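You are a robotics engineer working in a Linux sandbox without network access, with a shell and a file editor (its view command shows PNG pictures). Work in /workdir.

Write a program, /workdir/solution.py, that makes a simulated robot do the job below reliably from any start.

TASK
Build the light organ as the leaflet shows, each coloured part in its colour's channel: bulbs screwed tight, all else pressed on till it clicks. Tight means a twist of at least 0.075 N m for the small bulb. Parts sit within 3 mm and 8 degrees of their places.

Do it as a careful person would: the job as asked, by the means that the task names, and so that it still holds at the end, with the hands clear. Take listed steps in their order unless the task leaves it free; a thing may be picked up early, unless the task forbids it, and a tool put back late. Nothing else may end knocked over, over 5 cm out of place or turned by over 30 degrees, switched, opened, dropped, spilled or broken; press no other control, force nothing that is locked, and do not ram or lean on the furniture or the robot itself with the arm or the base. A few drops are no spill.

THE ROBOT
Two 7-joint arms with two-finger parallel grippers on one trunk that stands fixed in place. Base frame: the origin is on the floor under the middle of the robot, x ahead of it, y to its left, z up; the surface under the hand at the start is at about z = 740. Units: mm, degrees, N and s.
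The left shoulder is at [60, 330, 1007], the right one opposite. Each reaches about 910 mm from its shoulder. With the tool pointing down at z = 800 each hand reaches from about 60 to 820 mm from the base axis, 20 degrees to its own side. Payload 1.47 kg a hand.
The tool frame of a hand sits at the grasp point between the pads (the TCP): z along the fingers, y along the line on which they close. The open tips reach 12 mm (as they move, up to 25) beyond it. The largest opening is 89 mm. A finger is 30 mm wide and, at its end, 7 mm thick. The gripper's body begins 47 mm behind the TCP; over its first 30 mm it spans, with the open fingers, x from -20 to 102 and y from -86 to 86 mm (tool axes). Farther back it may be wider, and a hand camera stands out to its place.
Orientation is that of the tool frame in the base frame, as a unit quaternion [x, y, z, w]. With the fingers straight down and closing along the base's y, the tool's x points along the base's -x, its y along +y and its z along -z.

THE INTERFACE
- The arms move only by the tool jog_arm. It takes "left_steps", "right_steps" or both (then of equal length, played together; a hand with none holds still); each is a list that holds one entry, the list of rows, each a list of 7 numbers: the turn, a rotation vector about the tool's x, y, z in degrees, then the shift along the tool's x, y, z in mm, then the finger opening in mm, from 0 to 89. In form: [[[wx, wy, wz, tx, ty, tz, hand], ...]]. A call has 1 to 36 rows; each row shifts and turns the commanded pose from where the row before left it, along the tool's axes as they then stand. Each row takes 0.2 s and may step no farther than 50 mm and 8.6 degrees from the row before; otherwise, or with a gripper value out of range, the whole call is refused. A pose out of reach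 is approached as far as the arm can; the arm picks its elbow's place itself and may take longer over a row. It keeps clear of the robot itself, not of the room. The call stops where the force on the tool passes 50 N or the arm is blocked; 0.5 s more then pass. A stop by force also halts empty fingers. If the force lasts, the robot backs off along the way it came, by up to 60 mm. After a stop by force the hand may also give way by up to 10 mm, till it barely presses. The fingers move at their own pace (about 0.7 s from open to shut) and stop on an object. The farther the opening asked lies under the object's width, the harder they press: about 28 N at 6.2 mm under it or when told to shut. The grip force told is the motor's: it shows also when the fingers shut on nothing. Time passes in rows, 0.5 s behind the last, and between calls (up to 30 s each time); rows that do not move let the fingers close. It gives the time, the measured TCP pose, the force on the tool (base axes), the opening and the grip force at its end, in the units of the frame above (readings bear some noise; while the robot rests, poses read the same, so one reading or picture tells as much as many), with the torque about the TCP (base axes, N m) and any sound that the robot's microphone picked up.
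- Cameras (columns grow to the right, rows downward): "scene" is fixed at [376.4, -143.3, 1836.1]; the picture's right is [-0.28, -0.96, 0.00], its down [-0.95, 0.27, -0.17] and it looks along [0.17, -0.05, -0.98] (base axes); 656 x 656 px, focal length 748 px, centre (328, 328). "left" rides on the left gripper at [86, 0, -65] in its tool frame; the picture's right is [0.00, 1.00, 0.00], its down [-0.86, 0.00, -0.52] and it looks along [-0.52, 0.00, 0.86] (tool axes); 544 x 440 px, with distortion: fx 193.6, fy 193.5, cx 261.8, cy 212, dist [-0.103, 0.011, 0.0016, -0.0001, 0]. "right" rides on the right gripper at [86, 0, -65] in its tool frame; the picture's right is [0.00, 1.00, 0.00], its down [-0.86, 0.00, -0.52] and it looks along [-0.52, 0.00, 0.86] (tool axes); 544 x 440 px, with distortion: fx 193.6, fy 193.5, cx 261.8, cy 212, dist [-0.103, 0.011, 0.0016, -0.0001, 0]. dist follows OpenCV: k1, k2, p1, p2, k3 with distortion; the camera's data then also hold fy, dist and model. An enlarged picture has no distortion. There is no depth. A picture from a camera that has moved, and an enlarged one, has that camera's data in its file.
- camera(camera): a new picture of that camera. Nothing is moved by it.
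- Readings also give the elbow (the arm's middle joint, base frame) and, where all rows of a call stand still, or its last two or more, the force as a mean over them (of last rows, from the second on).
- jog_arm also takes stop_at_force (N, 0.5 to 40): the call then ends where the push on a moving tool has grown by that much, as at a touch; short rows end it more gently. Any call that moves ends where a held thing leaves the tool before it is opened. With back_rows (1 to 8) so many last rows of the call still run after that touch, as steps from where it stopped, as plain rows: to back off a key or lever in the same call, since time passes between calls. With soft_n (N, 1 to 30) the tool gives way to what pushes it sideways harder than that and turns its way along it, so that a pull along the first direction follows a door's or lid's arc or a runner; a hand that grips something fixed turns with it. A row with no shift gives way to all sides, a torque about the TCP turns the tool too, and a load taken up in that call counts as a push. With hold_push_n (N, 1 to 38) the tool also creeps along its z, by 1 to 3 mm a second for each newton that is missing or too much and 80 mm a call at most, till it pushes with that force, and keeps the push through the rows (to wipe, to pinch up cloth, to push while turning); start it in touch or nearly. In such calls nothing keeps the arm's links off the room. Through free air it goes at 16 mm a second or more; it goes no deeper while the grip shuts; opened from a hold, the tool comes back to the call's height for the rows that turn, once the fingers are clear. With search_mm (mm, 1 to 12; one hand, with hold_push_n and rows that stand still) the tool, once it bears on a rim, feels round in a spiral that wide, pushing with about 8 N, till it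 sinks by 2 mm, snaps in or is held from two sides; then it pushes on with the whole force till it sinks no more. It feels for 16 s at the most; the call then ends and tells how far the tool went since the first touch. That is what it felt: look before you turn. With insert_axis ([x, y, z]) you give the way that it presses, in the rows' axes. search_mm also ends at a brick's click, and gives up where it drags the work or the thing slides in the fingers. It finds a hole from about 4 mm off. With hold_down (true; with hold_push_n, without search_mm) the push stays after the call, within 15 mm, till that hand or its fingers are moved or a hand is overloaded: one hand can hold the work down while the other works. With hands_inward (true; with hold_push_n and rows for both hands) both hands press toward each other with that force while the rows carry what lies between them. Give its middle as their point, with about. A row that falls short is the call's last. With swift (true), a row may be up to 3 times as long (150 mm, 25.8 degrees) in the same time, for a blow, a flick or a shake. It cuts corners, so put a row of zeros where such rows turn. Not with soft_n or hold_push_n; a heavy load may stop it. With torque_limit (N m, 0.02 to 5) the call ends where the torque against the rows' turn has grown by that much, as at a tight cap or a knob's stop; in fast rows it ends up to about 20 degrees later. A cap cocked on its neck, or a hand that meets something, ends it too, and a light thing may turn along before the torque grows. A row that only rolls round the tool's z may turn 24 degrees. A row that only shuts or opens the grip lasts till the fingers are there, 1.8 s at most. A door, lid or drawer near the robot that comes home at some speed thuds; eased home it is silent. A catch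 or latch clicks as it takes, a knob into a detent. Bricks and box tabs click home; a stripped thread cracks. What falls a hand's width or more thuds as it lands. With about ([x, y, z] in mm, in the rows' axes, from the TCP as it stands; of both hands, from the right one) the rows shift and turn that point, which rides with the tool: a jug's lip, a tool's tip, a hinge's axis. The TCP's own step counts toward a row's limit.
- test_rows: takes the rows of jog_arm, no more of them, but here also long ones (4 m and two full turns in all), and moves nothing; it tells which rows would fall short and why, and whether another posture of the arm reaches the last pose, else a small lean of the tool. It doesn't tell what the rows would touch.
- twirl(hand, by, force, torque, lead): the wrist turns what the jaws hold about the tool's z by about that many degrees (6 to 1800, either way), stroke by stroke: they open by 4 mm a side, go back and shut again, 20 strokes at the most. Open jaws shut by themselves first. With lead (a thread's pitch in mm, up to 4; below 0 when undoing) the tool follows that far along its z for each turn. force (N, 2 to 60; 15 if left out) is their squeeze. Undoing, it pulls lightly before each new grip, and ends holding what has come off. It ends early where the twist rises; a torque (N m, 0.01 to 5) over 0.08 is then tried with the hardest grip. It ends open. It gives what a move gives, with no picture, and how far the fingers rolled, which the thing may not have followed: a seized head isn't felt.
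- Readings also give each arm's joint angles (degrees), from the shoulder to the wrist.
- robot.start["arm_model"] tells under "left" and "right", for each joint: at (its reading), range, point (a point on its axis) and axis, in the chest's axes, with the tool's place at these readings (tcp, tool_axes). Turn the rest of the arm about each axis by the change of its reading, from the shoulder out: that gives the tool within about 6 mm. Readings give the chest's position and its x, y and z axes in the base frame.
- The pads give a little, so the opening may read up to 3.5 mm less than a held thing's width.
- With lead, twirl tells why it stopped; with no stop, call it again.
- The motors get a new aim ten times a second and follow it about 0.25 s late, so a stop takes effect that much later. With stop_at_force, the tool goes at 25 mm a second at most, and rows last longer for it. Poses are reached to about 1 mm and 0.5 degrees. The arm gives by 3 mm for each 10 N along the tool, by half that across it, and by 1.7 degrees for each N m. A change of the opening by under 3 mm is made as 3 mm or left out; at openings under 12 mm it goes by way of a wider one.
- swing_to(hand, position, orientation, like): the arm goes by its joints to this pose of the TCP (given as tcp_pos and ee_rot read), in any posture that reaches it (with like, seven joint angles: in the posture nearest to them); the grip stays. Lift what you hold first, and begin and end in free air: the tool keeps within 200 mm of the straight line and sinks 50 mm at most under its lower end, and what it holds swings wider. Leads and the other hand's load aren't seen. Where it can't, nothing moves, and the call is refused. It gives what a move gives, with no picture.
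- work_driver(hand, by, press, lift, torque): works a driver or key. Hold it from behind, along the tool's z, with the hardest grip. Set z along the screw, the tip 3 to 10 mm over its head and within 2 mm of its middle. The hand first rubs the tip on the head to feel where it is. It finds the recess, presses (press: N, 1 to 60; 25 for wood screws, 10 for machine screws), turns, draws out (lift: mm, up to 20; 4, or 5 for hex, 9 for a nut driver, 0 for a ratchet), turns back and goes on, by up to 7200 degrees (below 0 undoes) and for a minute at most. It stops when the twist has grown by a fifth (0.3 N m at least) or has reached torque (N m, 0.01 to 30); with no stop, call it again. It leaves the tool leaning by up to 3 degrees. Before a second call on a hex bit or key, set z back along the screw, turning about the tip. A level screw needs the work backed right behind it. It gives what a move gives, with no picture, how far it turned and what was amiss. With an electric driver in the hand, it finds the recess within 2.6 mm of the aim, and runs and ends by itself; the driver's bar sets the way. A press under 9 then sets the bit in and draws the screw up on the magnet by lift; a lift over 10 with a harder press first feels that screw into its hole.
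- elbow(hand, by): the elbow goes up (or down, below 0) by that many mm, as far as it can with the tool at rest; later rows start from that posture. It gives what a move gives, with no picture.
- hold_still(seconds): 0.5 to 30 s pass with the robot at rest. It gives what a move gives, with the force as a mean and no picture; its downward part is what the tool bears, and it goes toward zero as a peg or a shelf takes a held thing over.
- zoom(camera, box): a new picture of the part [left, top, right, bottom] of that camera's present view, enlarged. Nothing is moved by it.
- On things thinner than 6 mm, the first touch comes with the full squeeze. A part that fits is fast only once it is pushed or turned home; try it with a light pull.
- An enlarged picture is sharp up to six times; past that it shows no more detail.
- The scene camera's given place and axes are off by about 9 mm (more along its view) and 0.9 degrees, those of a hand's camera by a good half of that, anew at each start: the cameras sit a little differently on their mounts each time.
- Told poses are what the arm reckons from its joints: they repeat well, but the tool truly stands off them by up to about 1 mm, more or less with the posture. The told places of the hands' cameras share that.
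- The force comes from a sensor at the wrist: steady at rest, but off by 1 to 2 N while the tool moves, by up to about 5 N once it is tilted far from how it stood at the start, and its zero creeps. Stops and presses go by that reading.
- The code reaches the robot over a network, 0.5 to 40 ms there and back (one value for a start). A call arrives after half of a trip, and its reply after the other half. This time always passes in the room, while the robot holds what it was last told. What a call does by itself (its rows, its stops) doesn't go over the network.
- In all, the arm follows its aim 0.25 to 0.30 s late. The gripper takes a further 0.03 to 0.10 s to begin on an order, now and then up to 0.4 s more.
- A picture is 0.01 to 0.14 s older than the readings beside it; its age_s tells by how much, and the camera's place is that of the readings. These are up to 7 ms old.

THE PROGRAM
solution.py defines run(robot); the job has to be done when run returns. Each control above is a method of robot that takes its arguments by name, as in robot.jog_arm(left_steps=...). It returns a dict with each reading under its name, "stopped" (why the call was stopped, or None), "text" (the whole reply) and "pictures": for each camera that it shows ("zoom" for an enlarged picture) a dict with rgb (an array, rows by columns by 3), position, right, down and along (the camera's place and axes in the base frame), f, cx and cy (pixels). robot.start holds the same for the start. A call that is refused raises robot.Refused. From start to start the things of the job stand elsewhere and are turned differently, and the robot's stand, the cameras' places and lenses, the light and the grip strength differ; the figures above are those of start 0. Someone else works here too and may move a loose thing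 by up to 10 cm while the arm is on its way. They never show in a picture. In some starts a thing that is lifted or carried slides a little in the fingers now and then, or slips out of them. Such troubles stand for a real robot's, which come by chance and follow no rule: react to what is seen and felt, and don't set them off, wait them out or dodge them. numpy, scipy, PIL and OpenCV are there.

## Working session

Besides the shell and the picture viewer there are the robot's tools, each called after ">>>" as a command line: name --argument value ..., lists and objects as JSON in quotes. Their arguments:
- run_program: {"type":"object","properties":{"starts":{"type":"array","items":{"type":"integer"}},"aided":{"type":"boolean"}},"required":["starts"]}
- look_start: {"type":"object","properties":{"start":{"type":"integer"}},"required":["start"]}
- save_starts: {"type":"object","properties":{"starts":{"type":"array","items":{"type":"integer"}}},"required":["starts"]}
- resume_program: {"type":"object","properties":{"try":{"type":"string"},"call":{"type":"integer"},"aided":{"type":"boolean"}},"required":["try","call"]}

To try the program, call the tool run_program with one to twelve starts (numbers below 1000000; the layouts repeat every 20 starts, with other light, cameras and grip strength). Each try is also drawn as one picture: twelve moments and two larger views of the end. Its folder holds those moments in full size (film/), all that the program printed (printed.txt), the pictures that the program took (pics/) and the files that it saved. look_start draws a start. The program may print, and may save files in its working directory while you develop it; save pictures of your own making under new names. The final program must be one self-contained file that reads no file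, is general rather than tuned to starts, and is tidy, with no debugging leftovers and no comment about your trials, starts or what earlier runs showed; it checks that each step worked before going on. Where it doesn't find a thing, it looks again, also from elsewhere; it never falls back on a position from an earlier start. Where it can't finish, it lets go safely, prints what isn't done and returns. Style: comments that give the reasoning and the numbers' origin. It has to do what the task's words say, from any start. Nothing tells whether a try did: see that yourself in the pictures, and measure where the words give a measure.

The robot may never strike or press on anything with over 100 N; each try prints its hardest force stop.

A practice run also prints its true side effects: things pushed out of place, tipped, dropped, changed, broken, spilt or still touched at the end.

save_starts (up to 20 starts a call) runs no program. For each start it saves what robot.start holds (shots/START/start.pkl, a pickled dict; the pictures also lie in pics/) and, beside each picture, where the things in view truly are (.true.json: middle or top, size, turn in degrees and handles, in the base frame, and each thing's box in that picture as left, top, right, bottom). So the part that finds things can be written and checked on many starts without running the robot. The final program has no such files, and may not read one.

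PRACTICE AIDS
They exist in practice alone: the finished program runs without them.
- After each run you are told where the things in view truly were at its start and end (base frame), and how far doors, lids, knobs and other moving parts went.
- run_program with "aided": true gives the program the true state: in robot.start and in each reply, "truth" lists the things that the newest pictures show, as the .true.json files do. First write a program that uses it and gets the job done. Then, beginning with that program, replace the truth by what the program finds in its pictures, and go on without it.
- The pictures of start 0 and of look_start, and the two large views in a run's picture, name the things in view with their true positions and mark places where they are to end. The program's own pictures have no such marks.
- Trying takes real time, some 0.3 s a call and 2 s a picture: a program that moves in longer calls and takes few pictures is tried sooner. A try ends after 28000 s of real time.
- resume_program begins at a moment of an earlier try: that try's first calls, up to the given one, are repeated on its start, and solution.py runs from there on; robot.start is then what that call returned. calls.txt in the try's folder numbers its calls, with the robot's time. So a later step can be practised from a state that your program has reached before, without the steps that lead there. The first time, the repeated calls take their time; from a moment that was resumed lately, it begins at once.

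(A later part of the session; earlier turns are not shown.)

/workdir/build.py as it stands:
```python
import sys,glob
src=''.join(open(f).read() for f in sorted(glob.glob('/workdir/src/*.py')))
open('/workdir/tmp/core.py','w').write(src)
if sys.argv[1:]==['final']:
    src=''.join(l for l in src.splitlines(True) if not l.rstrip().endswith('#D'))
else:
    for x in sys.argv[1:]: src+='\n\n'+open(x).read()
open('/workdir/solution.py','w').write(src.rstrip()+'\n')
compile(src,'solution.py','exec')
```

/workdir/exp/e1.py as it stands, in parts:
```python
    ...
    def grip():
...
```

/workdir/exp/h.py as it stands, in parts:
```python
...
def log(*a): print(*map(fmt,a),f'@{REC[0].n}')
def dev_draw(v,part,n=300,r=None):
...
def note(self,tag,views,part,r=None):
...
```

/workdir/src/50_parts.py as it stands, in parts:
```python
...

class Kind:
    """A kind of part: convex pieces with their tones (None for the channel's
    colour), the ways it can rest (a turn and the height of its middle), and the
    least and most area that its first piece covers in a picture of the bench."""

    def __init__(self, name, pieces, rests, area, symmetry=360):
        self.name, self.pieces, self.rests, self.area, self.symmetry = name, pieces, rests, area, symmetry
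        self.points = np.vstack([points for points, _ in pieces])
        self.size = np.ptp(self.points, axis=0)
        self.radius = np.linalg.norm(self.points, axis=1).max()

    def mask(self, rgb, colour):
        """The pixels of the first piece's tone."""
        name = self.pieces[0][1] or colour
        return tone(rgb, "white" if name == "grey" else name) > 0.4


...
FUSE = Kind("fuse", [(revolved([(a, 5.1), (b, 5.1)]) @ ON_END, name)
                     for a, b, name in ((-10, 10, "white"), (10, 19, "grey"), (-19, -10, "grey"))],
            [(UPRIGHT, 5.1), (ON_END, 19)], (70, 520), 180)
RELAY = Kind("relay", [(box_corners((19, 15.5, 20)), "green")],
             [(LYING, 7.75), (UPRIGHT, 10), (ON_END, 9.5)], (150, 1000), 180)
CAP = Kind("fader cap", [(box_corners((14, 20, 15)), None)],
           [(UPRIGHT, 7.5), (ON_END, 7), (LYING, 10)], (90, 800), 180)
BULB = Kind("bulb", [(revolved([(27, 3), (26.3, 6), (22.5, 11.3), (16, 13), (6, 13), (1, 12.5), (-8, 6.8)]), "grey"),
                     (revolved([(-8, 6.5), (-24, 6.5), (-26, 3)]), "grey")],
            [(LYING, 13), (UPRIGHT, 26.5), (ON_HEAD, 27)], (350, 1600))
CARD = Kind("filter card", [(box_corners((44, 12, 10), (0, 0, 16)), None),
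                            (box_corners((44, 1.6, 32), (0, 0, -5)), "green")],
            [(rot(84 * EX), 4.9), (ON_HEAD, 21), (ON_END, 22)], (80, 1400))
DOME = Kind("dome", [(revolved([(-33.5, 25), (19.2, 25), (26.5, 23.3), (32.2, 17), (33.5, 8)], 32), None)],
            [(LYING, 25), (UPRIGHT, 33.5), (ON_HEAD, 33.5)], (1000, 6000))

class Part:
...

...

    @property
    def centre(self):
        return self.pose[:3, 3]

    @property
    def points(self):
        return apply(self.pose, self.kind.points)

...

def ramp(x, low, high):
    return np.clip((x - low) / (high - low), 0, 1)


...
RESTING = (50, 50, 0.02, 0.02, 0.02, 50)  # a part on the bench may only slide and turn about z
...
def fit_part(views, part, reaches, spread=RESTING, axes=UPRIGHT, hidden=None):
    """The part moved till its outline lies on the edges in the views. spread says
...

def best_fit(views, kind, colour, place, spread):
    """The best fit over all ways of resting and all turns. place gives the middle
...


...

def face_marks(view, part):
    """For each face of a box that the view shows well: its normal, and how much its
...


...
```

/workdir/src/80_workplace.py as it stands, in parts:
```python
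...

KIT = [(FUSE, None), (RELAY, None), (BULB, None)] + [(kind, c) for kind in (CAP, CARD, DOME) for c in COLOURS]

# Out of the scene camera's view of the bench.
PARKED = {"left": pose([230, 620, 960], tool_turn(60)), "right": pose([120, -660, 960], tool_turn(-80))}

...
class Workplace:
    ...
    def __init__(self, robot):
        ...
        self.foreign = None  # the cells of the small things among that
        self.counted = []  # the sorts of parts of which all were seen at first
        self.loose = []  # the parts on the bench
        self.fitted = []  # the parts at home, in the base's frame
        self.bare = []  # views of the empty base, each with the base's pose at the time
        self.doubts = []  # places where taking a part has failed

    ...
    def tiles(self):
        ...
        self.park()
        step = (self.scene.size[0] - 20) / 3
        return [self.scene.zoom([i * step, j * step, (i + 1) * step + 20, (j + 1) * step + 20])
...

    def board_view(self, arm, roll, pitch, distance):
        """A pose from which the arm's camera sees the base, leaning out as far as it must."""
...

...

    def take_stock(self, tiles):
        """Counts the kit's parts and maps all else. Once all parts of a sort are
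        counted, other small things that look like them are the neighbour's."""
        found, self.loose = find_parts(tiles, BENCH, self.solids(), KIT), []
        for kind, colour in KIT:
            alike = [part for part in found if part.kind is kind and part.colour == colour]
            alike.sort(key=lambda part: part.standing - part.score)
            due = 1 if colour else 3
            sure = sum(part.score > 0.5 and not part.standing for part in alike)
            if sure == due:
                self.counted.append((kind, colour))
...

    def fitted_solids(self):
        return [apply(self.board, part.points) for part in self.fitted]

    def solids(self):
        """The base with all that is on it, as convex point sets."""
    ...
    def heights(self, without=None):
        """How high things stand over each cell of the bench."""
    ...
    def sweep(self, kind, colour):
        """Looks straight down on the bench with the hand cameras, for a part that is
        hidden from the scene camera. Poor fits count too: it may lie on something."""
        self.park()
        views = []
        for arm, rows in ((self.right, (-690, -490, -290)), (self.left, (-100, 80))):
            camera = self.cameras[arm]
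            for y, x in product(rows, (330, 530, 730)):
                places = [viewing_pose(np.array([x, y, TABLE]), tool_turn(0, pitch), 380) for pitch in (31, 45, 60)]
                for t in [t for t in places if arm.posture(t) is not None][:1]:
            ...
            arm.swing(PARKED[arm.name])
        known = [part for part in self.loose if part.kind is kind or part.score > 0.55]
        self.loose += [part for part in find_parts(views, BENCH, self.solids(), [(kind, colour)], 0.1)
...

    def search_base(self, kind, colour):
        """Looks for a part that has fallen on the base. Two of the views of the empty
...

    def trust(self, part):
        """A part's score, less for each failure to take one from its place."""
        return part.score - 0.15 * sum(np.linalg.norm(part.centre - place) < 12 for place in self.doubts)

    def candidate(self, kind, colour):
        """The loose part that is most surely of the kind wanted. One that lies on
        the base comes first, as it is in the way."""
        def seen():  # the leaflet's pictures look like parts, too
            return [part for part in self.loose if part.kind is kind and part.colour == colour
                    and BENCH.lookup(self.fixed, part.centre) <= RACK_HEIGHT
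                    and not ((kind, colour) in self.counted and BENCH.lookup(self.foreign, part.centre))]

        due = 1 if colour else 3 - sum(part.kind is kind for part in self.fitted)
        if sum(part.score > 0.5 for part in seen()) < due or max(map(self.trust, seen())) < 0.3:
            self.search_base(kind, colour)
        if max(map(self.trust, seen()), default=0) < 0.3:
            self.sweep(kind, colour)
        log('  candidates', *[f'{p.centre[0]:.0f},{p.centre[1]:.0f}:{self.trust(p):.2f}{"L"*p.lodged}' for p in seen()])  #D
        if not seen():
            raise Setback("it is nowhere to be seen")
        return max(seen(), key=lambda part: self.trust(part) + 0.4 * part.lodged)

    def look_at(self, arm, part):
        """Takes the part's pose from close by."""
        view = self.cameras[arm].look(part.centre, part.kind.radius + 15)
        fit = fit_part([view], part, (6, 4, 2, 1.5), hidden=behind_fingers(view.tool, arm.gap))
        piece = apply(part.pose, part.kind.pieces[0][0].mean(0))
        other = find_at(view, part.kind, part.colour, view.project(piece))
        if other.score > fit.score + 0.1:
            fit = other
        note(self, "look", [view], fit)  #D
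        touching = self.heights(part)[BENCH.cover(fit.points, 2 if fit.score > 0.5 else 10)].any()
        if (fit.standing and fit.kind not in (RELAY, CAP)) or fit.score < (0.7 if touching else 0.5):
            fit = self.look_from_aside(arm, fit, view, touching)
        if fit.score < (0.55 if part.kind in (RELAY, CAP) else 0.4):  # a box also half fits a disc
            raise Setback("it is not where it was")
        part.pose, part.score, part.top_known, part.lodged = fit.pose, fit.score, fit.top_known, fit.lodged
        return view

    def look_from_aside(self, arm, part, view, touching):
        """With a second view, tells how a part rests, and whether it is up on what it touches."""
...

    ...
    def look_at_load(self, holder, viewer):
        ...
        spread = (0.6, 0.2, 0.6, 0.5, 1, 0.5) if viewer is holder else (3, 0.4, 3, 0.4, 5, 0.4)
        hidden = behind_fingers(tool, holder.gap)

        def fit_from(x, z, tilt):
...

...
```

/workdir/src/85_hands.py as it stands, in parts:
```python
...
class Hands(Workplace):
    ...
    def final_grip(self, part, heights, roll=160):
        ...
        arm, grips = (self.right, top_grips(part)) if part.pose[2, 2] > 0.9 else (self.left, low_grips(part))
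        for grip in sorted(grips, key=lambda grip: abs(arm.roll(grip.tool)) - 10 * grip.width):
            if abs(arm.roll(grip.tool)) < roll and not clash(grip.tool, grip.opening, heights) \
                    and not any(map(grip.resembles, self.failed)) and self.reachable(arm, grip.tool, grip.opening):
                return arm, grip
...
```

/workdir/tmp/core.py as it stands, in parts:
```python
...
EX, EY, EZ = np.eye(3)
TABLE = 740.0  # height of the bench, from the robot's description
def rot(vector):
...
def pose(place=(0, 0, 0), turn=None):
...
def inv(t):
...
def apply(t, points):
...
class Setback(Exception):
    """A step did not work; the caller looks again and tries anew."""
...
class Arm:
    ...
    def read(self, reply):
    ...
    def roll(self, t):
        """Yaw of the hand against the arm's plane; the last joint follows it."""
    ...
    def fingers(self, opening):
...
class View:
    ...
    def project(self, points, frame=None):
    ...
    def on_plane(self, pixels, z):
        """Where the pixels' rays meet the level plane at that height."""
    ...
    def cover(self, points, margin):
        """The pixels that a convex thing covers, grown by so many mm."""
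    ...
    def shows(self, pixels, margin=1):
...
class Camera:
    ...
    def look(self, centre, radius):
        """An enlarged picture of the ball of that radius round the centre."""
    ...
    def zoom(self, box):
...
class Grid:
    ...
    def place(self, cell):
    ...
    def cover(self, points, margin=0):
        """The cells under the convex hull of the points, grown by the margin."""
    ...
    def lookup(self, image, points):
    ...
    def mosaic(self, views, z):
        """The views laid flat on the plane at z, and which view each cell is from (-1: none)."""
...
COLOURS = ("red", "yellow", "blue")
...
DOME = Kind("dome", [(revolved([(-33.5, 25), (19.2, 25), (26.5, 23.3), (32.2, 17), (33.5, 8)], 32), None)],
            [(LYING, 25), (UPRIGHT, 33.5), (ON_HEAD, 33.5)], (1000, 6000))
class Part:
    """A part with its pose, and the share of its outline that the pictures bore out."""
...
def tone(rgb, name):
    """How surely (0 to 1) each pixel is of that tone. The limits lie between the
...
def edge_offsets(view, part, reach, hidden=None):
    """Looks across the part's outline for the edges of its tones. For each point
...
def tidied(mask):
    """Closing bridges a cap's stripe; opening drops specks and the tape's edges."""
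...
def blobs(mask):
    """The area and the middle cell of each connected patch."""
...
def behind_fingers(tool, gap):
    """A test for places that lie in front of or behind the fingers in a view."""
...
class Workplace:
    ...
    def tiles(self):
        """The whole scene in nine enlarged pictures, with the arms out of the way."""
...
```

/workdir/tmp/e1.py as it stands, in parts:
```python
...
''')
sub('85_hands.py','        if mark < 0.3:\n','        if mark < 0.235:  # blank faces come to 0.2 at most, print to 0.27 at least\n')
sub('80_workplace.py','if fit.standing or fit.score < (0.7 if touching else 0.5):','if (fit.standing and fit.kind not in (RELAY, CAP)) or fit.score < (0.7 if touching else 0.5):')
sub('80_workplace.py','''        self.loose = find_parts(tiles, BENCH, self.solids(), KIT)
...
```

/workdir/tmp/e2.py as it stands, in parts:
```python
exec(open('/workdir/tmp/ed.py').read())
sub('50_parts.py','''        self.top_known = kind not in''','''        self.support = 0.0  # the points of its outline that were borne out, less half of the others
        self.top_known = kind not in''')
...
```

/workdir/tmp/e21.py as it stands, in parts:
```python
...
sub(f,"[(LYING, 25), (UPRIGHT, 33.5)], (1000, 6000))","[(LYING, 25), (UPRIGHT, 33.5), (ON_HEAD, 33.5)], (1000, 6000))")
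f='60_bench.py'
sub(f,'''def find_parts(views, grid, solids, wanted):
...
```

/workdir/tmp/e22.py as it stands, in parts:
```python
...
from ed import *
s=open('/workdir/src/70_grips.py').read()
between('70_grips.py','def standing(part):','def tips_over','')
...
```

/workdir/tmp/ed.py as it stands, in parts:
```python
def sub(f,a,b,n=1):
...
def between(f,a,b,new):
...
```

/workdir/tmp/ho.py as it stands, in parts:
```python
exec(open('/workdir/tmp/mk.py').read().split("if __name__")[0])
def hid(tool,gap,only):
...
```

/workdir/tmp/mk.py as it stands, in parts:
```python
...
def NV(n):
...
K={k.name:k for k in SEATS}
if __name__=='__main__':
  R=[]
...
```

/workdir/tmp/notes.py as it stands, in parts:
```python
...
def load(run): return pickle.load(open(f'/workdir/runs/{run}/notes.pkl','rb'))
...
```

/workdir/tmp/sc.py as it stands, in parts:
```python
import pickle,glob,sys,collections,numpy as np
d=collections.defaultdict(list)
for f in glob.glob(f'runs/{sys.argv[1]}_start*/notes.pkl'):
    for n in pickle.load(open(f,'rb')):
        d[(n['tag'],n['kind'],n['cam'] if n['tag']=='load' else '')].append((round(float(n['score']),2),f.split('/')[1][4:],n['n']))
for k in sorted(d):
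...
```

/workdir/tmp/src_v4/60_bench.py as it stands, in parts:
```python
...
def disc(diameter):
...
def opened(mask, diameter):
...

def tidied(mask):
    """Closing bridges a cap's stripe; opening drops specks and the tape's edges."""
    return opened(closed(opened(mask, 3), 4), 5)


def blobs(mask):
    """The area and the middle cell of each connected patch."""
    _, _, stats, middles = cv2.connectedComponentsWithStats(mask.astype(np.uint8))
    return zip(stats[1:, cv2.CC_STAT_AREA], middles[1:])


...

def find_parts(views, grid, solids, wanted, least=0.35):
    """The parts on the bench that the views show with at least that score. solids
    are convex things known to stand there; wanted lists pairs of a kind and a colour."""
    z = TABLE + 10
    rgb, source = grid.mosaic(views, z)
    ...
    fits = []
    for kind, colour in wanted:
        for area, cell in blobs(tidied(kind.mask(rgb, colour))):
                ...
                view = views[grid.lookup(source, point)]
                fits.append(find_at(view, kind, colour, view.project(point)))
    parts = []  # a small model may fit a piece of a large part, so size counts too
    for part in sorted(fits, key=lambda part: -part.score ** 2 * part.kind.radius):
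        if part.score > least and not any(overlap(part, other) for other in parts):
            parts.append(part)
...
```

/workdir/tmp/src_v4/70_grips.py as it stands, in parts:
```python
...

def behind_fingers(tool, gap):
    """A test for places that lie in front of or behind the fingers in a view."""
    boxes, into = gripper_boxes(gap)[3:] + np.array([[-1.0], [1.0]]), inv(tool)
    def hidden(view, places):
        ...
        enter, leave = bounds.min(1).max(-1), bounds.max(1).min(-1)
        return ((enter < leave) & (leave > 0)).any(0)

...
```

View /workdir/tmp/a.png

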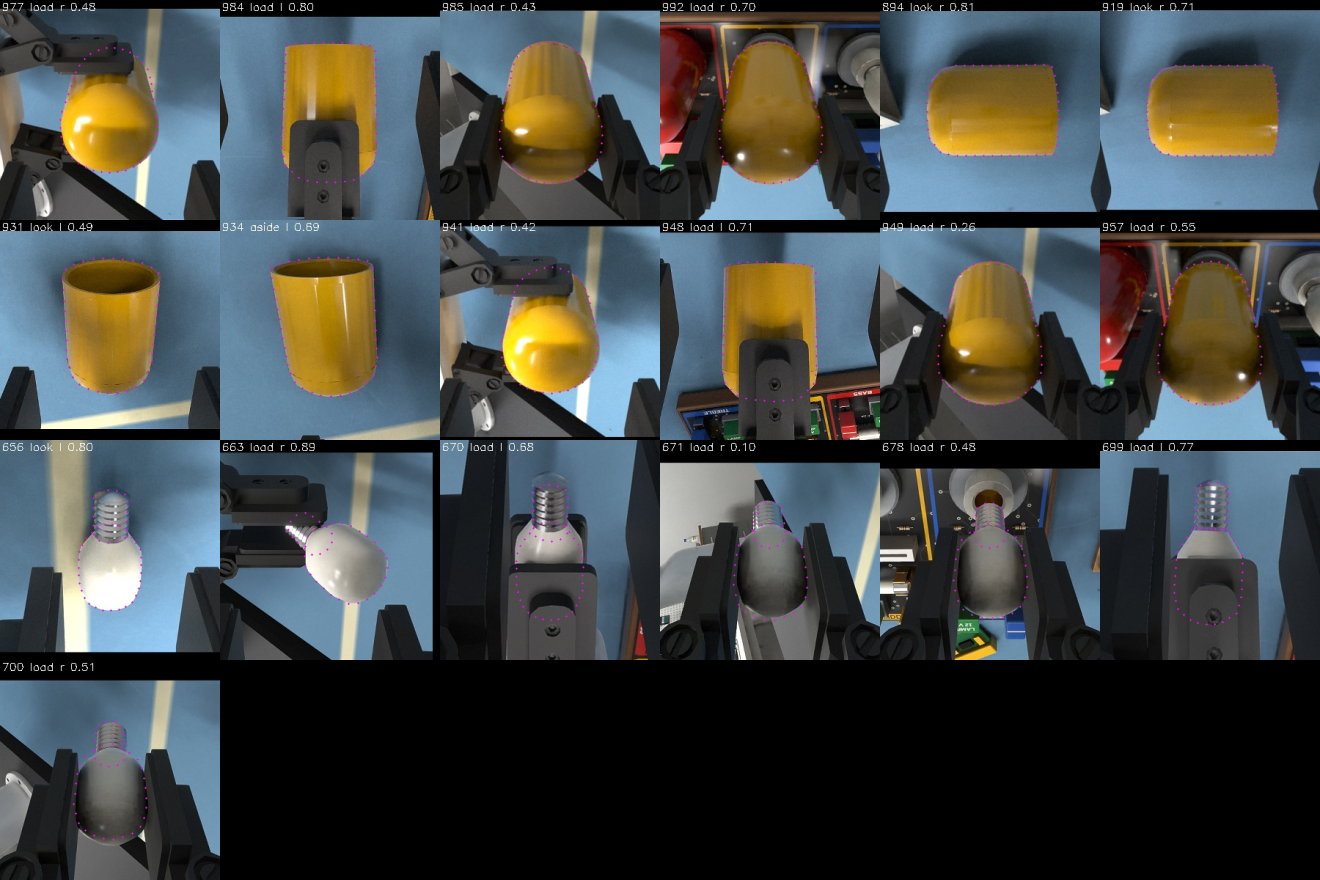

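```bash
cd /workdir && cat > tmp/dp.py <<'EOF'
exec(open('/workdir/tmp/mk.py').read().split("if __name__")[0])
import collections
R=collections.defaultdict(list); S=collections.defaultdict(list)
for f in sorted(glob.glob('/workdir/runs/01[68]_start*/notes.pkl')):
    for n in pickle.load(open(f,'rb')):
        if n['kind']=='dome': S[n['tag'],n['cam'],n['colour']].append(n['score'])
        if n['kind']=='dome' and n['tag']=='look' and abs(n['pose'][2,2])<.2:
            v=NV(n); p=Part(DOME,n['colour'],n['pose']); e=edge_offsets(v,p,3,behind_fingers(v.tool,n['tools'][n['cam']][1]))
            q=apply(inv(p.pose),e[:,:3]); 
            for z,o,c in zip(q[:,2],e[:,6],e[:,7]):
                if c>.4: R[n['colour'],int(np.digitize(z,[-33,-20,0,15,22,28,31,33]))].append(o)
for c in COLOURS: print(c,[(k,round(float(np.median(R[c,k])),1)) for k in range(9) if R[c,k]])
for k in sorted(S): print(k,len(S[k]),np.percentile(S[k],[0,10,50]))
EOF
python3 tmp/dp.py; grep -h -A3 '"name": ".* lamp dome"' shots/0/pics/000_scene.true.json | head; python3 -c "
import json
for t in json.load(open('shots/0/pics/000_scene.true.json'))['things']: print(t['name'],t['size'])"
```

```text
red [(0, -0.4), (1, -0.3), (2, -0.4), (3, -0.4), (4, -0.4), (5, -0.4), (6, -0.0), (7, -0.6)]
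yellow [(0, -0.8), (1, -0.9), (2, -1.0), (3, -1.1), (4, -1.1), (5, -1.1), (6, -0.9), (7, -1.0)]
blue [(0, -0.3), (1, -0.2), (2, -0.2), (3, -0.3), (4, -0.2), (5, -0.3), (6, 0.1), (7, -0.6)]
('aside', 'left', 'yellow') 3 [0.63 0.64 0.67]
('done', 'right', 'blue') 19 [0. 0. 0.]
('done', 'right', 'red') 19 [0. 0. 0.]
('done', 'right', 'yellow') 19 [0. 0. 0.]
('load', 'left', 'blue') 19 [0.91 0.92 0.97]
('load', 'left', 'red') 19 [0.92 0.94 0.98]
('load', 'left', 'yellow') 19 [0.7  0.71 0.88]
('load', 'right', 'blue') 57 [0.28 0.48 0.78]
('load', 'right', 'red') 55 [0.31 0.5  0.77]
('load', 'right', 'yellow') 57 [0.12 0.26 0.39]
('look', 'left', 'blue') 19 [0.88 0.89 0.93]
('look', 'left', 'red') 17 [0.89 0.93 0.95]
('look', 'left', 'yellow') 19 [0.47 0.49 0.57]
('look', 'right', 'blue') 19 [0.84 0.86 0.9 ]
('look', 'right', 'red') 20 [0.7  0.86 0.93]
('look', 'right', 'yellow') 20 [0.58 0.63 0.73]
{"time_s": 0.0, "things": [{"name": "light organ base", "centre": [400.0, -249.0, 761.0], "size": [224.0, 164.0, 42.0], "yaw": -162.0, "tilt": 0, "foot_top_z": [740.0, 782.0], "box": [317, 336, 503, 533]}, {"name": "red filter card", "centre": [398.0, -439.0, 745.0], "size": [44.0, 12.0, 42.0], "yaw": -60.0, "tilt": 84, "foot_top_z": [737.0, 753.0], "box": [514, 376, 557, 418]}, {"name": "cartridge fuse", "centre": [765.0, -236.0, 745.0], "size": [38.0, 10.0, 10.0], "yaw": 71.0, "tilt": 0, "foot_top_z": [740.0, 750.0], "box": [316, 197, 342, 205]}, {"name": "lamp relay", "centre": [461.0, -52.0, 748.0], "size": [19.0, 16.0, 20.0], "yaw": 87.0, "tilt": 90, "foot_top_z": [740.0, 755.0], "box": [255, 421, 272, 438]}, {"name": "red fader cap", "centre": [791.0, -313.0, 747.0], "size": [14.0, 20.0, 15.0], "yaw": -89.0, "tilt": 0, "foot_top_z": [740.0, 755.0], "box": [366, 163, 379, 180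]}, {"name": "small bulb", "centre": [690.0, -128.0, 753.0], "size": [26.0, 26.0, 54.0], "yaw": -99.0, "tilt": 90, "foot_top_z": [740.0, 766.0], "box": [254, 256, 291, 274]}, {"name": "red lamp dome", "centre": [617.0, -291.0, 765.0], "size": [50.0, 50.0, 67.0], "yaw": -44.0, "tilt": 90, "foot_top_z": [740.0, 790.0], "box": [367, 254, 416, 308]}, {"name": "yellow filter card", "centre": [704.0, -197.0, 745.0], "size": [44.0, 12.0, 42.0], "yaw": 173.0, "tilt": 84, "foot_top_z": [737.0, 753.0], "box": [299, 229, 331, 262]}, {"name": "cartridge fuse", "centre": [533.0, 45.0, 745.0], "size": [38.0, 10.0, 10.0], "yaw": -134.0, "tilt": 0, "foot_top_z": [740.0, 750.0], "box": [173, 390, 199, 408]}, {"name": "lamp relay", "centre": [768.0, 53.0, 748.0], "size": [19.0, 16.0, 20.0], "yaw": 80.0, "tilt": 90, "foot_top_z": [740.0, 755.0], "box": [134, 241, 150, 258]}, {"name": "yellow fader cap", "centre": [476.0, -493.0, 747.0], "size": [14.0, 20.0, 15.0], "yaw": 161.0, "tilt": 0, "foot_top_z": [740.0, 755.0]}, {"name": "small bulb", "centre": [741.0, -34.0, 753.0], "size": [26.0, 26.0, 54.0], "yaw": -108.0, "tilt": 90, "foot_top_z": [740.0, 766.0], "box": [184, 240, 221, 258]}, {"name": "yellow lamp dome", "centre": [761.0, -404.0, 765.0], "size": [50.0, 50.0, 67.0], "yaw": -56.0, "tilt": 90, "foot_top_z": [740.0, 790.0], "box": [410, 145, 461, 197]}, {"name": "blue filter card", "centre": [704.0, -272.0, 745.0], "size": [44.0, 12.0, 42.0], "yaw": 36.0, "tilt": 84, "foot_top_z": [737.0, 753.0], "box": [343, 211, 383, 251]}, {"name": "cartridge fuse", "centre": [595.0, 6.0, 745.0], "size": [38.0, 10.0, 10.0], "yaw": -84.0, "tilt": 0, "foot_top_z": [740.0, 750.0], "box": [188, 343, 215, 359]}, {"name": "lamp relay", "centre": [385.0, 81.0, 748.0], "size": [19.0, 16.0, 20.0], "yaw":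 -157.0, "tilt": 90, "foot_top_z": [740.0, 755.0], "box": [176, 498, 196, 518]}]}
light organ base [224.0, 164.0, 42.0]
red filter card [44.0, 12.0, 42.0]
cartridge fuse [38.0, 10.0, 10.0]
lamp relay [19.0, 16.0, 20.0]
red fader cap [14.0, 20.0, 15.0]
small bulb [26.0, 26.0, 54.0]
red lamp dome [50.0, 50.0, 67.0]
yellow filter card [44.0, 12.0, 42.0]
cartridge fuse [38.0, 10.0, 10.0]
lamp relay [19.0, 16.0, 20.0]
yellow fader cap [14.0, 20.0, 15.0]
small bulb [26.0, 26.0, 54.0]
yellow lamp dome [50.0, 50.0, 67.0]
blue filter card [44.0, 12.0, 42.0]
cartridge fuse [38.0, 10.0, 10.0]
lamp relay [19.0, 16.0, 20.0]
```

```bash
cd /workdir && python3 tmp/sc.py '01[68]' | grep -v done | cut -c1-220; cat > tmp/sc2.py <<'EOF'
import pickle,glob,collections,numpy as np
d=collections.defaultdict(list)
for f in glob.glob('runs/01[68]_start*/notes.pkl'):
    for n in pickle.load(open(f,'rb')):
        if n['tag']=='look': d[n['kind'],n['colour']].append(n['score'])
for k in sorted(d,key=str): print(k,len(d[k]),np.percentile(d[k],[5,10,25,50]).round(2))
EOF
python3 tmp/sc2.py
```

```text
('aside', 'bulb', '') 2 median 0.2 low [(0.09, '25', 635), (0.2, '23', 538)]
('aside', 'dome', '') 3 median 0.67 low [(0.63, '24', 936), (0.67, '30', 967), (0.69, '29', 934)]
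('aside', 'fader cap', '') 6 median 0.6 low [(0.57, '31', 614), (0.57, '31', 747), (0.58, '31', 548), (0.6, '31', 813), (0.62, '31', 479)]
('aside', 'filter card', '') 7 median 0.27 low [(0.06, '25', 1102), (0.21, '25', 1040), (0.24, '25', 914), (0.27, '25', 977), (0.28, '25', 1165)]
('aside', 'fuse', '') 6 median 0.56 low [(0.09, '25', 136), (0.31, '26', 130), (0.52, '24', 49), (0.56, '30', 102), (0.57, '23', 121)]
('base', 'fader cap', '') 26 median 0.0 low [(0.0, '26', 479), (0.0, '26', 479), (0.0, '26', 535), (0.0, '26', 535), (0.0, '26', 591)]
('base', 'filter card', '') 24 median 0.29 low [(0.0, '14', 841), (0.0, '14', 841), (0.0, '16', 998), (0.0, '16', 998), (0.0, '16', 1054)]
('base', 'fuse', '') 12 median 0.0 low [(0.0, '16', 50), (0.0, '16', 50), (0.0, '16', 98), (0.0, '16', 98), (0.0, '16', 144)]
('base', 'relay', '') 6 median 0.47 low [(0.45, '27', 433), (0.45, '27', 433), (0.47, '27', 373), (0.47, '27', 373), (0.53, '27', 340)]
('load', 'bulb', 'left') 64 median 0.7 low [(0.51, '11', 620), (0.55, '11', 572), (0.58, '27', 747), (0.58, '29', 522), (0.6, '11', 512)]
('load', 'bulb', 'right') 191 median 0.47 low [(0.1, '25', 671), (0.13, '19', 650), (0.13, '19', 698), (0.15, '19', 602), (0.23, '19', 657)]
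('load', 'dome', 'left') 57 median 0.95 low [(0.7, '10', 986), (0.71, '18', 934), (0.71, '29', 948), (0.72, '15', 972), (0.74, '24', 950)]
('load', 'dome', 'right') 169 median 0.7 low [(0.12, '17', 1008), (0.12, '19', 1027), (0.15, '10', 987), (0.22, '19', 1035), (0.25, '15', 973)]
('load', 'fader cap', 'left') 68 median 0.95 low [(0.86, '15', 470), (0.86, '17', 458), (0.88, '24', 454), (0.88, '31', 941), (0.9, '25', 448)]
('load', 'fader cap', 'right') 137 median 0.89 low [(0.32, '15', 439), (0.45, '2', 435), (0.52, '19', 551), (0.53, '15', 432), (0.54, '10', 469)]
('load', 'filter card', 'left') 64 median 0.88 low [(0.7, '21', 911), (0.8, '25', 768), (0.82, '24', 825), (0.83, '24', 683), (0.83, '24', 756)]
('load', 'filter card', 'right') 190 median 0.83 low [(0.68, '27', 1026), (0.69, '14', 711), (0.7, '27', 1091), (0.71, '16', 916), (0.72, '14', 719)]
('load', 'fuse', 'right') 69 median 0.54 low [(0.18, '30', 71), (0.24, '10', 159), (0.3, '16', 65), (0.3, '19', 56), (0.32, '10', 56)]
('load', 'relay', 'left') 71 median 0.99 low [(0.8, '23', 296), (0.87, '17', 268), (0.91, '11', 196), (0.93, '18', 166), (0.94, '27', 265)]
('load', 'relay', 'right') 212 median 0.95 low [(0.43, '27', 399), (0.51, '11', 197), (0.56, '20', 290), (0.57, '11', 204), (0.65, '20', 298)]
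('look', 'bulb', '') 107 median 0.73 low [(0.2, '23', 535), (0.22, '25', 631), (0.64, '28', 646), (0.66, '21', 691), (0.66, '29', 595)]
('look', 'dome', '') 114 median 0.9 low [(0.47, '24', 933), (0.49, '29', 931), (0.49, '30', 964), (0.52, '11', 949), (0.54, '21', 1016)]
('look', 'fader cap', '') 174 median 0.88 low [(0.52, '31', 810), (0.54, '31', 611), (0.55, '31', 475), (0.55, '31', 545), (0.55, '31', 875)]
('look', 'filter card', '') 131 median 0.79 low [(0.12, '25', 911), (0.13, '25', 974), (0.18, '25', 1037), (0.2, '25', 1099), (0.32, '25', 1162)]
('look', 'fuse', '') 112 median 0.61 low [(0.14, '25', 133), (0.35, '26', 127), (0.4, '16', 183), (0.45, '12', 46), (0.45, '18', 46)]
('look', 'relay', '') 222 median 0.96 low [(0.0, '10', 183), (0.81, '30', 178), (0.81, '31', 253), (0.88, '24', 160), (0.9, '6', 295)]
('bulb', None) 107 [0.67 0.69 0.71 0.73]
('dome', 'blue') 38 [0.86 0.87 0.89 0.91]
('dome', 'red') 37 [0.86 0.89 0.93 0.94]
('dome', 'yellow') 39 [0.49 0.53 0.57 0.64]
('fader cap', 'blue') 57 [0.85 0.86 0.87 0.89]
('fader cap', 'red') 63 [0.84 0.86 0.87 0.89]
('fader cap', 'yellow') 54 [0.55 0.56 0.76 0.82]
('filter card', 'blue') 41 [0.74 0.76 0.76 0.77]
('filter card', 'red') 44 [0.76 0.77 0.77 0.8 ]
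('filter card', 'yellow') 46 [0.18 0.34 0.73 0.81]
('fuse', None) 112 [0.49 0.52 0.57 0.61]
('relay', None) 222 [0.92 0.93 0.94 0.96]
```

```bash
cd /workdir && cat > tmp/e3.py <<'EOF'
exec(open('/workdir/tmp/ed.py').read())
between('50_parts.py','class Kind:','    def mask(self','''class Kind:
    """A kind of part: convex pieces with their tones (None for the channel's colour),
    the ways it can rest (a turn and the height of its middle), the least and most
    area that its first piece covers in a picture of the bench, and the share of
    its outline that a picture from close by shows; metal and gloss blur the rest."""

    def __init__(self, name, pieces, rests, area, usual, symmetry=360):
        self.name, self.pieces, self.rests = name, pieces, rests
        self.area, self.usual, self.symmetry = area, usual, symmetry
        self.points = np.vstack([points for points, _ in pieces])
        self.size = np.ptp(self.points, axis=0)
        self.radius = np.linalg.norm(self.points, axis=1).max()

''')
sub('50_parts.py','(70, 520), 180)','(70, 520), 0.6, 180)')
sub('50_parts.py','(150, 1000), 180)','(150, 1000), 0.93, 180)')
sub('50_parts.py','(90, 800), 180)','(90, 800), 0.85, 180)')
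sub('50_parts.py','(350, 1600))','(350, 1600), 0.72)')
sub('50_parts.py','(80, 1400))','(80, 1400), 0.77)')
sub('50_parts.py','(1000, 6000))','(1000, 6000), 0.6)')
sub('50_parts.py','''    @property
    def standing(self):''','''    @property
    def likeness(self):
        """Its score against what is usual for its kind."""
        return self.score / self.kind.usual

    @property
    def standing(self):''')
between('50_parts.py','def best_fit(','def face_marks','''def best_fit(views, kind, colour, place, spread, fallen=True):
    """The best fit over all ways of resting and all turns; only a part that has
    fallen stands on its head. place gives the middle of the part's first piece
    from the height that this has in a way of resting."""
    fits, piece = [], kind.pieces[0][0]
    for rest, height in kind.rests:
        if Part(kind, colour, pose(turn=rest)).standing and not fallen:
            continue
        rough = []
        for yaw in range(0, kind.symmetry, 30):
            turn = rot(yaw * EZ) @ rest
            offset = turn @ (piece.min(0) + piece.max(0)) / 2
            guess = Part(kind, colour, pose(place(TABLE + height + offset[2]) - offset, turn))
            rough.append(fit_part(views, guess, (kind.radius / 3, kind.radius / 5), spread))
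        rough.sort(key=lambda part: part.score)
        fits += [fit_part(views, part, (4, 3, 2, 1.5), spread) for part in rough[-4:]]
    # In one slanting view, a part that lies can pass for one that stands.
    return max(fits, key=lambda part: part.support - 0.3 * abs(part.support) * (part.standing and len(views) == 1))


def find_at(view, kind, colour, pixel, fallen=True):
    """A part on the bench whose first piece is seen round that pixel."""
    return best_fit([view], kind, colour, lambda z: view.on_plane(pixel, z), RESTING, fallen)


''')
sub('50_parts.py','''def ramp(x, low, high):''','''KIT = [(FUSE, None), (RELAY, None), (BULB, None)] + [(kind, c) for kind in (CAP, CARD, DOME) for c in COLOURS]


def ramp(x, low, high):''')
sub('80_workplace.py','''KIT = [(FUSE, None), (RELAY, None), (BULB, None)] + [(kind, c) for kind in (CAP, CARD, DOME) for c in COLOURS]

''','')
between('60_bench.py','def find_parts(','    z = TABLE + 10','''def find_parts(views, grid, solids, lost=None):
    """The parts on the bench that the views show. solids are convex things known to
    stand there. Of the lost kind and colour, odd poses and poor fits count too."""
''')
sub('60_bench.py','for kind, colour in wanted:','for kind, colour in KIT:')
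sub('60_bench.py','view.project(point)))','view.project(point), (kind, colour) == lost))')
sub('60_bench.py','''        if part.score > least and not''','''        least = 0.1 if (part.kind, part.colour) == lost else 0.35
        if part.score > least and not''')
sub('80_workplace.py','self.loose = find_parts(tiles, BENCH, self.solids(), KIT)','self.loose = find_parts(tiles, BENCH, self.solids())')
between('80_workplace.py','    def take_stock','    def fitted_solids','''    def take_stock(self, tiles):
        """Finds the kit's parts and maps all else. Small things that are not
        clearly parts of the kit are taken for the neighbour's."""
        self.loose = find_parts(tiles, BENCH, self.solids())
        log('  stock', sum(p.likeness > 0.7 for p in self.loose), [(str(p), p.centre[:2].round().tolist(), round(float(p.likeness), 2)) for p in self.loose if p.likeness < 0.8 and p.centre[0] < 900])  #D
        self.fixed = fixtures(tiles, self.solids() + [part.points for part in self.loose if part.likeness > 0.7])
        _, patches, stats, _ = cv2.connectedComponentsWithStats((self.fixed > 0).astype(np.uint8))
        self.foreign = cv2.dilate((stats[patches, cv2.CC_STAT_AREA] < 2000).astype(np.uint8), disc(11)) > 0

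''')
sub('80_workplace.py','''        self.counted = []  # the sorts of parts of which all were seen at first
''','')
between('80_workplace.py','        known = [part for part in self.loose','    def search_base','''        seen = find_parts(views, BENCH, self.solids(), (kind, colour))
        parts, self.loose = seen + self.loose, []
        for part in sorted(parts, key=lambda part: -part.likeness - 0.3 * (part in seen) - part.lodged):
            if not any(overlap(part, other) for other in self.loose):
                self.loose.append(part)

''')
sub('80_workplace.py','''hidden from the scene camera. Poor fits count too: it may lie on something."""''','''hidden from the scene camera. What they show outranks what that one showed."""''')
between('80_workplace.py','    def trust(','    def look_from_aside','''    def trust(self, part):
        """A part's likeness, less for each failure to take one from its place."""
        failures = sum(np.linalg.norm(part.centre - place) < 12 for place in self.doubts)
        return min(part.likeness, 1) - 0.2 * failures - 0.3 * BENCH.lookup(self.foreign, part.centre)

    def candidate(self, kind, colour):
        """The loose part that is most surely of the kind wanted. One that lies on
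        the base comes first, as it is in the way."""
        def seen():  # the leaflet's pictures look like parts, too
            return [part for part in self.loose if part.kind is kind and part.colour == colour
                    and BENCH.lookup(self.fixed, part.centre) <= RACK_HEIGHT]

        due = 1 if colour else 3 - sum(part.kind is kind for part in self.fitted)
        if sum(part.likeness > 0.7 for part in seen()) < due or max(map(self.trust, seen())) < 0.45:
            self.search_base(kind, colour)
        if max(map(self.trust, seen()), default=0) < 0.45:
            self.sweep(kind, colour)
        log('  candidates', *[f'{p.centre[0]:.0f},{p.centre[1]:.0f}:{self.trust(p):.2f}{"L"*p.lodged}' for p in seen()])  #D
        if not seen():
            raise Setback("it is nowhere to be seen")
        return max(seen(), key=lambda part: self.trust(part) + 0.5 * part.lodged)

    def look_at(self, arm, part):
        """Takes the part's pose from close by."""
        view = self.cameras[arm].look(part.centre, part.kind.radius + 15)
        fit = fit_part([view], part, (6, 4, 2, 1.5), hidden=behind_fingers(view.tool, arm.gap))
        piece = apply(part.pose, part.kind.pieces[0][0].mean(0))
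        other = find_at(view, part.kind, part.colour, view.project(piece))
        if other.score > fit.score + 0.1:
            fit = other
        note(self, "look", [view], fit)  #D
        if BENCH.lookup(self.foreign, fit.centre):
            if fit.standing or fit.likeness < 0.82:
                raise Setback("it is not where it seemed to be")
            own = BENCH.cover(fit.points, 10) & self.foreign
            self.fixed[own] = self.foreign[own] = 0
        if fit.likeness > 0.82:  # whatever else was seen in its place was a piece of it
            self.loose = [other for other in self.loose if other is part or not overlap(fit, other)]
        touching = self.heights(part)[BENCH.cover(fit.points, 2 if fit.likeness > 0.75 else 10)].any()
        if (fit.standing and fit.kind not in (RELAY, CAP)) or fit.likeness < (0.9 if touching else 0.75):
            fit = self.look_from_aside(arm, fit, view, touching)
        if fit.likeness < 0.62:
            raise Setback("it is not where it was")
        part.pose, part.score, part.top_known, part.lodged = fit.pose, fit.score, fit.top_known, fit.lodged
        return view

''')
# occlusion only for the hand-over
sub('70_grips.py','''def behind_fingers(tool, gap):
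    """A test for places that lie in front of or behind the fingers in a view."""''','''def behind_fingers(tool, gap, also_in_front=True):
    """A test for places that the fingers hide in a view, or are the background of."""''')
sub('70_grips.py','return ((enter < leave) & (leave > 0)).any(0)','return ((enter < leave) & (leave > 0) & ((enter < 1) | also_in_front)).any(0)')
sub('80_workplace.py','''        hidden = behind_fingers(tool, holder.gap)
''','''        # Little of a part stands out of the left hand, but colours show against its fingers.
        hidden = behind_fingers(tool, holder.gap, holder is self.right or load.kind is BULB)
''')
# no flip-flop between two equally good grips
sub('85_hands.py','''        for grip in sorted(grips, key=lambda grip: abs(arm.roll(grip.tool)) - 10 * grip.width):
''','''        for grip in sorted(grips, key=lambda grip: abs(arm.roll(grip.tool)) - 10 * grip.width
                           - 20 * grip.tool[:3, 0] @ arm.told[:3, 0]):  # of two alike, the one at hand
''')
EOF
python3 tmp/e3.py && python3 build.py exp/h.py exp/full.py && cat > tmp/t16.py <<'EOF'
exec(open('/workdir/tmp/st.py').read())
for run in sys.argv[1:]:
    n=min(int(re.findall(r'state(\d+)',f)[0]) for f in glob.glob(f'/workdir/runs/{run}/state*.z'))
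    job=state(run,n); tiles=[V(run,c,job.scene) for c in range(n-9,n)]
    print(run,end=' '); job.take_stock(tiles)
    print('   ',[(k.name,c,sum(p.kind is k and p.colour==c and p.likeness>.7 for p in job.loose)) for k,c in KIT if sum(p.kind is k and p.colour==c and p.likeness>.7 for p in job.loose)!=(1 if c else 3)])
EOF
time (python3 tmp/t16.py 018_start2{0,1,2,3,4,5} > tmp/o1.txt & python3 tmp/t16.py 018_start{26,27,28,29,30,31} > tmp/o2.txt; wait); cat tmp/o1.txt tmp/o2.txt
```

```text
018_start20   stock 18 [] @0
    []
018_start21   stock 18 [('red filter card', [666.0, -503.0], 0.79), ('yellow filter card', [645.0, -729.0], 0.76), ('blue filter card', [441.0, -485.0], 0.72), ('relay', [187.0, -600.0], 0.51)] @0
    []
018_start22   stock 18 [('yellow fader cap', [541.0, 138.0], 0.49)] @0
    []
018_start23   stock 18 [('fuse', [603.0, 211.0], 0.63)] @0
    []
018_start24   stock 18 [] @0
    []
018_start25   stock 19 [('relay', [411.0, -286.0], 0.79), ('fuse', [505.0, 327.0], 0.62), ('fuse', [650.0, 261.0], 0.6)] @0
    [('fuse', None, np.int64(4)), ('relay', None, np.int64(4)), ('filter card', 'yellow', 0)]
018_start26   stock 19 [('bulb', [522.0, 311.0], 0.5)] @0
    [('fuse', None, np.int64(4))]
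018_start27   stock 18 [] @0
    []
018_start28   stock 18 [] @0
    []
018_start29   stock 19 [('yellow filter card', [706.0, -364.0], 0.8), ('relay', [184.0, -498.0], 0.72), ('yellow fader cap', [441.0, -381.0], 0.77)] @0
    [('relay', None, np.int64(4))]
018_start30   stock 18 [('yellow filter card', [434.0, -592.0], 0.72)] @0
    []
018_start31   stock 18 [] @0
    []
real	0m46.398s
user	1m27.387s
sys	0m2.546s
```

```bash
cd /workdir && cat > tmp/t17.py <<'EOF'
exec(open('/workdir/tmp/st.py').read())
ims=[]
for run,c,kind,col in (('018_start25',[410,-288,745],CARD,'yellow'),('018_start26',[591,306,745],FUSE,None),('018_start29',[184,-498,745],RELAY,None)):
    n=min(int(re.findall(r'state(\d+)',f)[0]) for f in glob.glob(f'/workdir/runs/{run}/state*.z'))
    job=state(run,n); tiles=[V(run,k,job.scene) for k in range(n-9,n)]; c=np.array(c,float)
    rgb,source=BENCH.mosaic(tiles,TABLE+10); v=tiles[BENCH.lookup(source,c)]
    for area,cell in blobs(tidied(kind.mask(rgb,col))):
        p=np.r_[BENCH.place(cell),750]
        if np.linalg.norm(p-c)<35: f=find_at(v,kind,col,v.project(p),False); print(run,area,p,f.score,f.centre,f.pose[2,:3]); ims.append(dev_draw(v,f,r=45))
    im=dev_draw(v,Part(kind,col,pose(c)),r=45)/1.2; ims+=[im*1.2,np.dstack([tone(im,'yellow'),tone(im,'green'),tone(im,'white')])*255]
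row(ims,w=220)
EOF
python3 tmp/t17.py
```

```text
018_start26 80 [585.1  302.28 750.  ] 0.0 [586.96 304.36 745.1 ] [0. 0. 1.]
018_start29 538 [ 188.56 -504.58  750.  ] 0.666110442374984 [ 184.41 -497.82  747.75] [ 0.  1. -0.]
```

View /workdir/tmp/a.png

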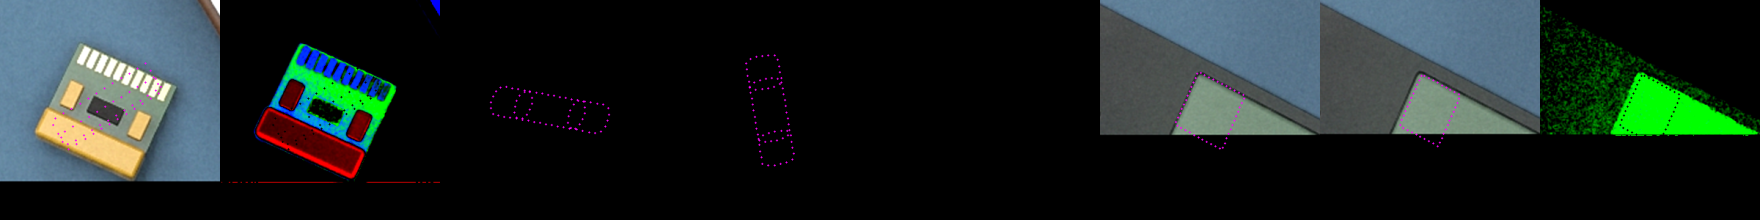

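```bash
cd /workdir && cat > tmp/e4.py <<'EOF'
exec(open('/workdir/tmp/ed.py').read())
between('60_bench.py','def tidied(mask):','def blobs(','''def tidied(mask):
    """Fills what has only its rim out of the glare. Then closing bridges a cap's
    stripe, and opening drops specks and the tape's edges."""
    mask = mask.astype(np.uint8)
    contours = cv2.findContours(mask, cv2.RETR_EXTERNAL, cv2.CHAIN_APPROX_SIMPLE)[0]
    cv2.drawContours(mask, [contour for contour in contours if cv2.contourArea(contour) < 1400], -1, 1, -1)
    return opened(closed(opened(mask, 3), 4), 5)


''')
sub('60_bench.py','''                fits.append(find_at(view, kind, colour, view.project(point), (kind, colour) == lost))
''','''                part = find_at(view, kind, colour, view.project(point), (kind, colour) == lost)
                part.score *= min(1, 1.4 * view.shows(view.project(part.points)).mean())  # a scrap proves little
                fits.append(part)
''')
sub('80_workplace.py','''        views = []
        for arm, rows in ((self.right''','''        views, slant = [], (31, 10, 50)[self.sweeps % 3]  # glare goes with the angle
        self.sweeps += 1
        for arm, rows in ((self.right''')
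sub('80_workplace.py','for pitch in (31, 45, 60)]','for pitch in (slant, 31, 45, 60)]')
sub('80_workplace.py','"""Looks straight down on the bench','"""Looks down on the bench')
sub('80_workplace.py','''        self.doubts = []''','''        self.sweeps = 0  # how often the hand cameras have searched the bench
        self.doubts = []''')
EOF
python3 tmp/e4.py && python3 build.py exp/h.py exp/full.py && time (python3 tmp/t16.py 018_start2{0,1,2,3,4,5} 016_start{6,7,10,12,11,14} > tmp/o1.txt & python3 tmp/t16.py 018_start{26,27,28,29,30,31} 016_start{15,16,17,18,19,2} > tmp/o2.txt; wait); cat tmp/o1.txt tmp/o2.txt
```

```text
018_start20   stock 18 [] @0
    []
018_start21   stock 18 [('red filter card', [666.0, -503.0], 0.79), ('yellow filter card', [645.0, -729.0], 0.76), ('blue filter card', [441.0, -485.0], 0.72), ('relay', [187.0, -600.0], 0.51)] @0
    []
018_start22   stock 18 [('yellow fader cap', [541.0, 138.0], 0.49)] @0
    []
018_start23   stock 18 [('fuse', [603.0, 211.0], 0.63)] @0
    []
018_start24   stock 17 [('red dome', [726.0, -391.0], 0.6)] @0
    [('dome', 'red', np.int64(0))]
018_start25   stock 18 [('fuse', [505.0, 327.0], 0.62), ('fuse', [650.0, 262.0], 0.61)] @0
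    []
016_start6   stock 18 [] @0
    []
016_start7   stock 18 [('yellow fader cap', [453.0, -432.0], 0.79)] @0
    []
016_start10   stock 18 [('yellow filter card', [438.0, -592.0], 0.71)] @0
    []
016_start12   stock 18 [('yellow filter card', [417.0, -119.0], 0.73)] @0
    []
016_start11   stock 18 [] @0
    []
016_start14   stock 18 [('yellow fader cap', [542.0, 147.0], 0.42), ('yellow fader cap', [603.0, 34.0], 0.41)] @0
    []
018_start26   stock 18 [] @0
    []
018_start27   stock 18 [] @0
    []
018_start28   stock 18 [] @0
    []
018_start29   stock 19 [('yellow filter card', [706.0, -364.0], 0.8), ('relay', [184.0, -498.0], 0.72), ('yellow fader cap', [441.0, -381.0], 0.77)] @0
    [('relay', None, np.int64(4))]
018_start30   stock 17 [('yellow filter card', [434.0, -592.0], 0.72)] @0
    [('dome', 'blue', 0)]
018_start31   stock 18 [] @0
    []
016_start15   stock 19 [('red filter card', [756.0, -206.0], 0.75), ('yellow fader cap', [540.0, 193.0], 0.44)] @0
    [('fuse', None, np.int64(4))]
016_start16   stock 18 [('fuse', [639.0, 110.0], 0.77)] @0
    []
016_start17   stock 18 [] @0
    []
016_start18   stock 16 [('yellow dome', [713.0, -479.0], 0.66)] @0
    [('dome', 'yellow', np.int64(0)), ('dome', 'blue', 0)]
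016_start19   stock 18 [] @0
    []
016_start2   stock 19 [('relay', [774.0, 76.0], 0.79), ('blue dome', [669.0, -433.0], 0.72), ('yellow fader cap', [542.0, 137.0], 0.47)] @0
    [('fuse', None, np.int64(4))]
real	1m25.836s
user	2m39.552s
sys	0m3.086s
```

```bash
cd /workdir && cat > tmp/e5.py <<'EOF'
exec(open('/workdir/tmp/ed.py').read())
sub('60_bench.py','''                part.score *= min(1, 1.4 * view.shows(view.project(part.points)).mean())  # a scrap proves little
''','''                part.score *= (grid.lookup(source, part.points) >= 0).mean() ** 0.5  # a scrap in view proves little
''')
between('80_workplace.py','        step = (self.scene.size[0] - 20) / 3','    def board_view','''        step = (self.scene.size[0] - 50) / 3  # they overlap by the length of a dome
        return [self.scene.zoom([i * step, j * step, (i + 1) * step + 50, (j + 1) * step + 50])
                for i in range(3) for j in range(3)]

''')
EOF
python3 tmp/e5.py && python3 build.py exp/h.py exp/full.py && time (python3 tmp/t16.py 018_start2{4,6,9} 016_start2 > tmp/o1.txt & python3 tmp/t16.py 018_start30 016_start{15,18} > tmp/o2.txt; wait); cat tmp/o1.txt tmp/o2.txt; cat > tmp/t18.py <<'EOF'
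exec(open('/workdir/tmp/st.py').read())
ims=[]
for run in sys.argv[1:]:
    n=min(int(re.findall(r'state(\d+)',f)[0]) for f in glob.glob(f'/workdir/runs/{run}/state*.z'))
    job=state(run,n); tiles=[V(run,k,job.scene) for k in range(n-9,n)]; job.take_stock(tiles)
    rgb,source=BENCH.mosaic(tiles,TABLE+10)
    for p in job.loose:
        if p.kind is FUSE and p.likeness>.6: print(run,p.centre,p.likeness); ims.append(dev_draw(tiles[BENCH.lookup(source,p.centre)],p))
row(ims,w=160)
EOF
python3 tmp/t18.py 016_start2 016_start15
```

```text
018_start24   stock 18 [] @0
    []
018_start26   stock 18 [] @0
    []
018_start29   stock 18 [('yellow filter card', [706.0, -364.0], 0.8), ('yellow fader cap', [441.0, -381.0], 0.77), ('relay', [184.0, -498.0], 0.62)] @0
    []
016_start2   stock 19 [('relay', [774.0, 76.0], 0.79), ('yellow fader cap', [542.0, 137.0], 0.47)] @0
    [('fuse', None, np.int64(4))]
018_start30   stock 18 [('yellow filter card', [434.0, -592.0], 0.72)] @0
    []
016_start15   stock 19 [('yellow fader cap', [540.0, 193.0], 0.44)] @0
    [('fuse', None, np.int64(4))]
016_start18   stock 18 [] @0
    []
  stock 19 [('relay', [774.0, 76.0], 0.79), ('yellow fader cap', [542.0, 137.0], 0.47)] @0
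016_start2 [ 603.44 -107.25  745.1 ] 1.2184909265440589
016_start2 [ 723.19 -324.04  745.1 ] 1.1522789324238467
016_start2 [ 431.38 -155.21  745.1 ] 1.076309612561831
016_start2 [1036.77 -362.58  745.1 ] 0.7127030990672442
  stock 19 [('yellow fader cap', [540.0, 193.0], 0.44)] @0
016_start15 [ 767.32 -111.75  745.1 ] 1.1734043252653323
016_start15 [ 432.69 -346.68  745.1 ] 1.051888628073785
016_start15 [528.41  69.01 745.1 ] 0.953644679470768
016_start15 [1032.28 -475.38  745.1 ] 0.7493654911864068
016_start15 [1040.39 -414.67  745.1 ] 0.6860826429077853
016_start15 [1037.46 -460.05  745.1 ] 0.6541079165525391
016_start15 [1038.53 -195.33  745.1 ] 0.6093158524040425
real	0m27.339s
user	0m48.013s
sys	0m1.409s
```

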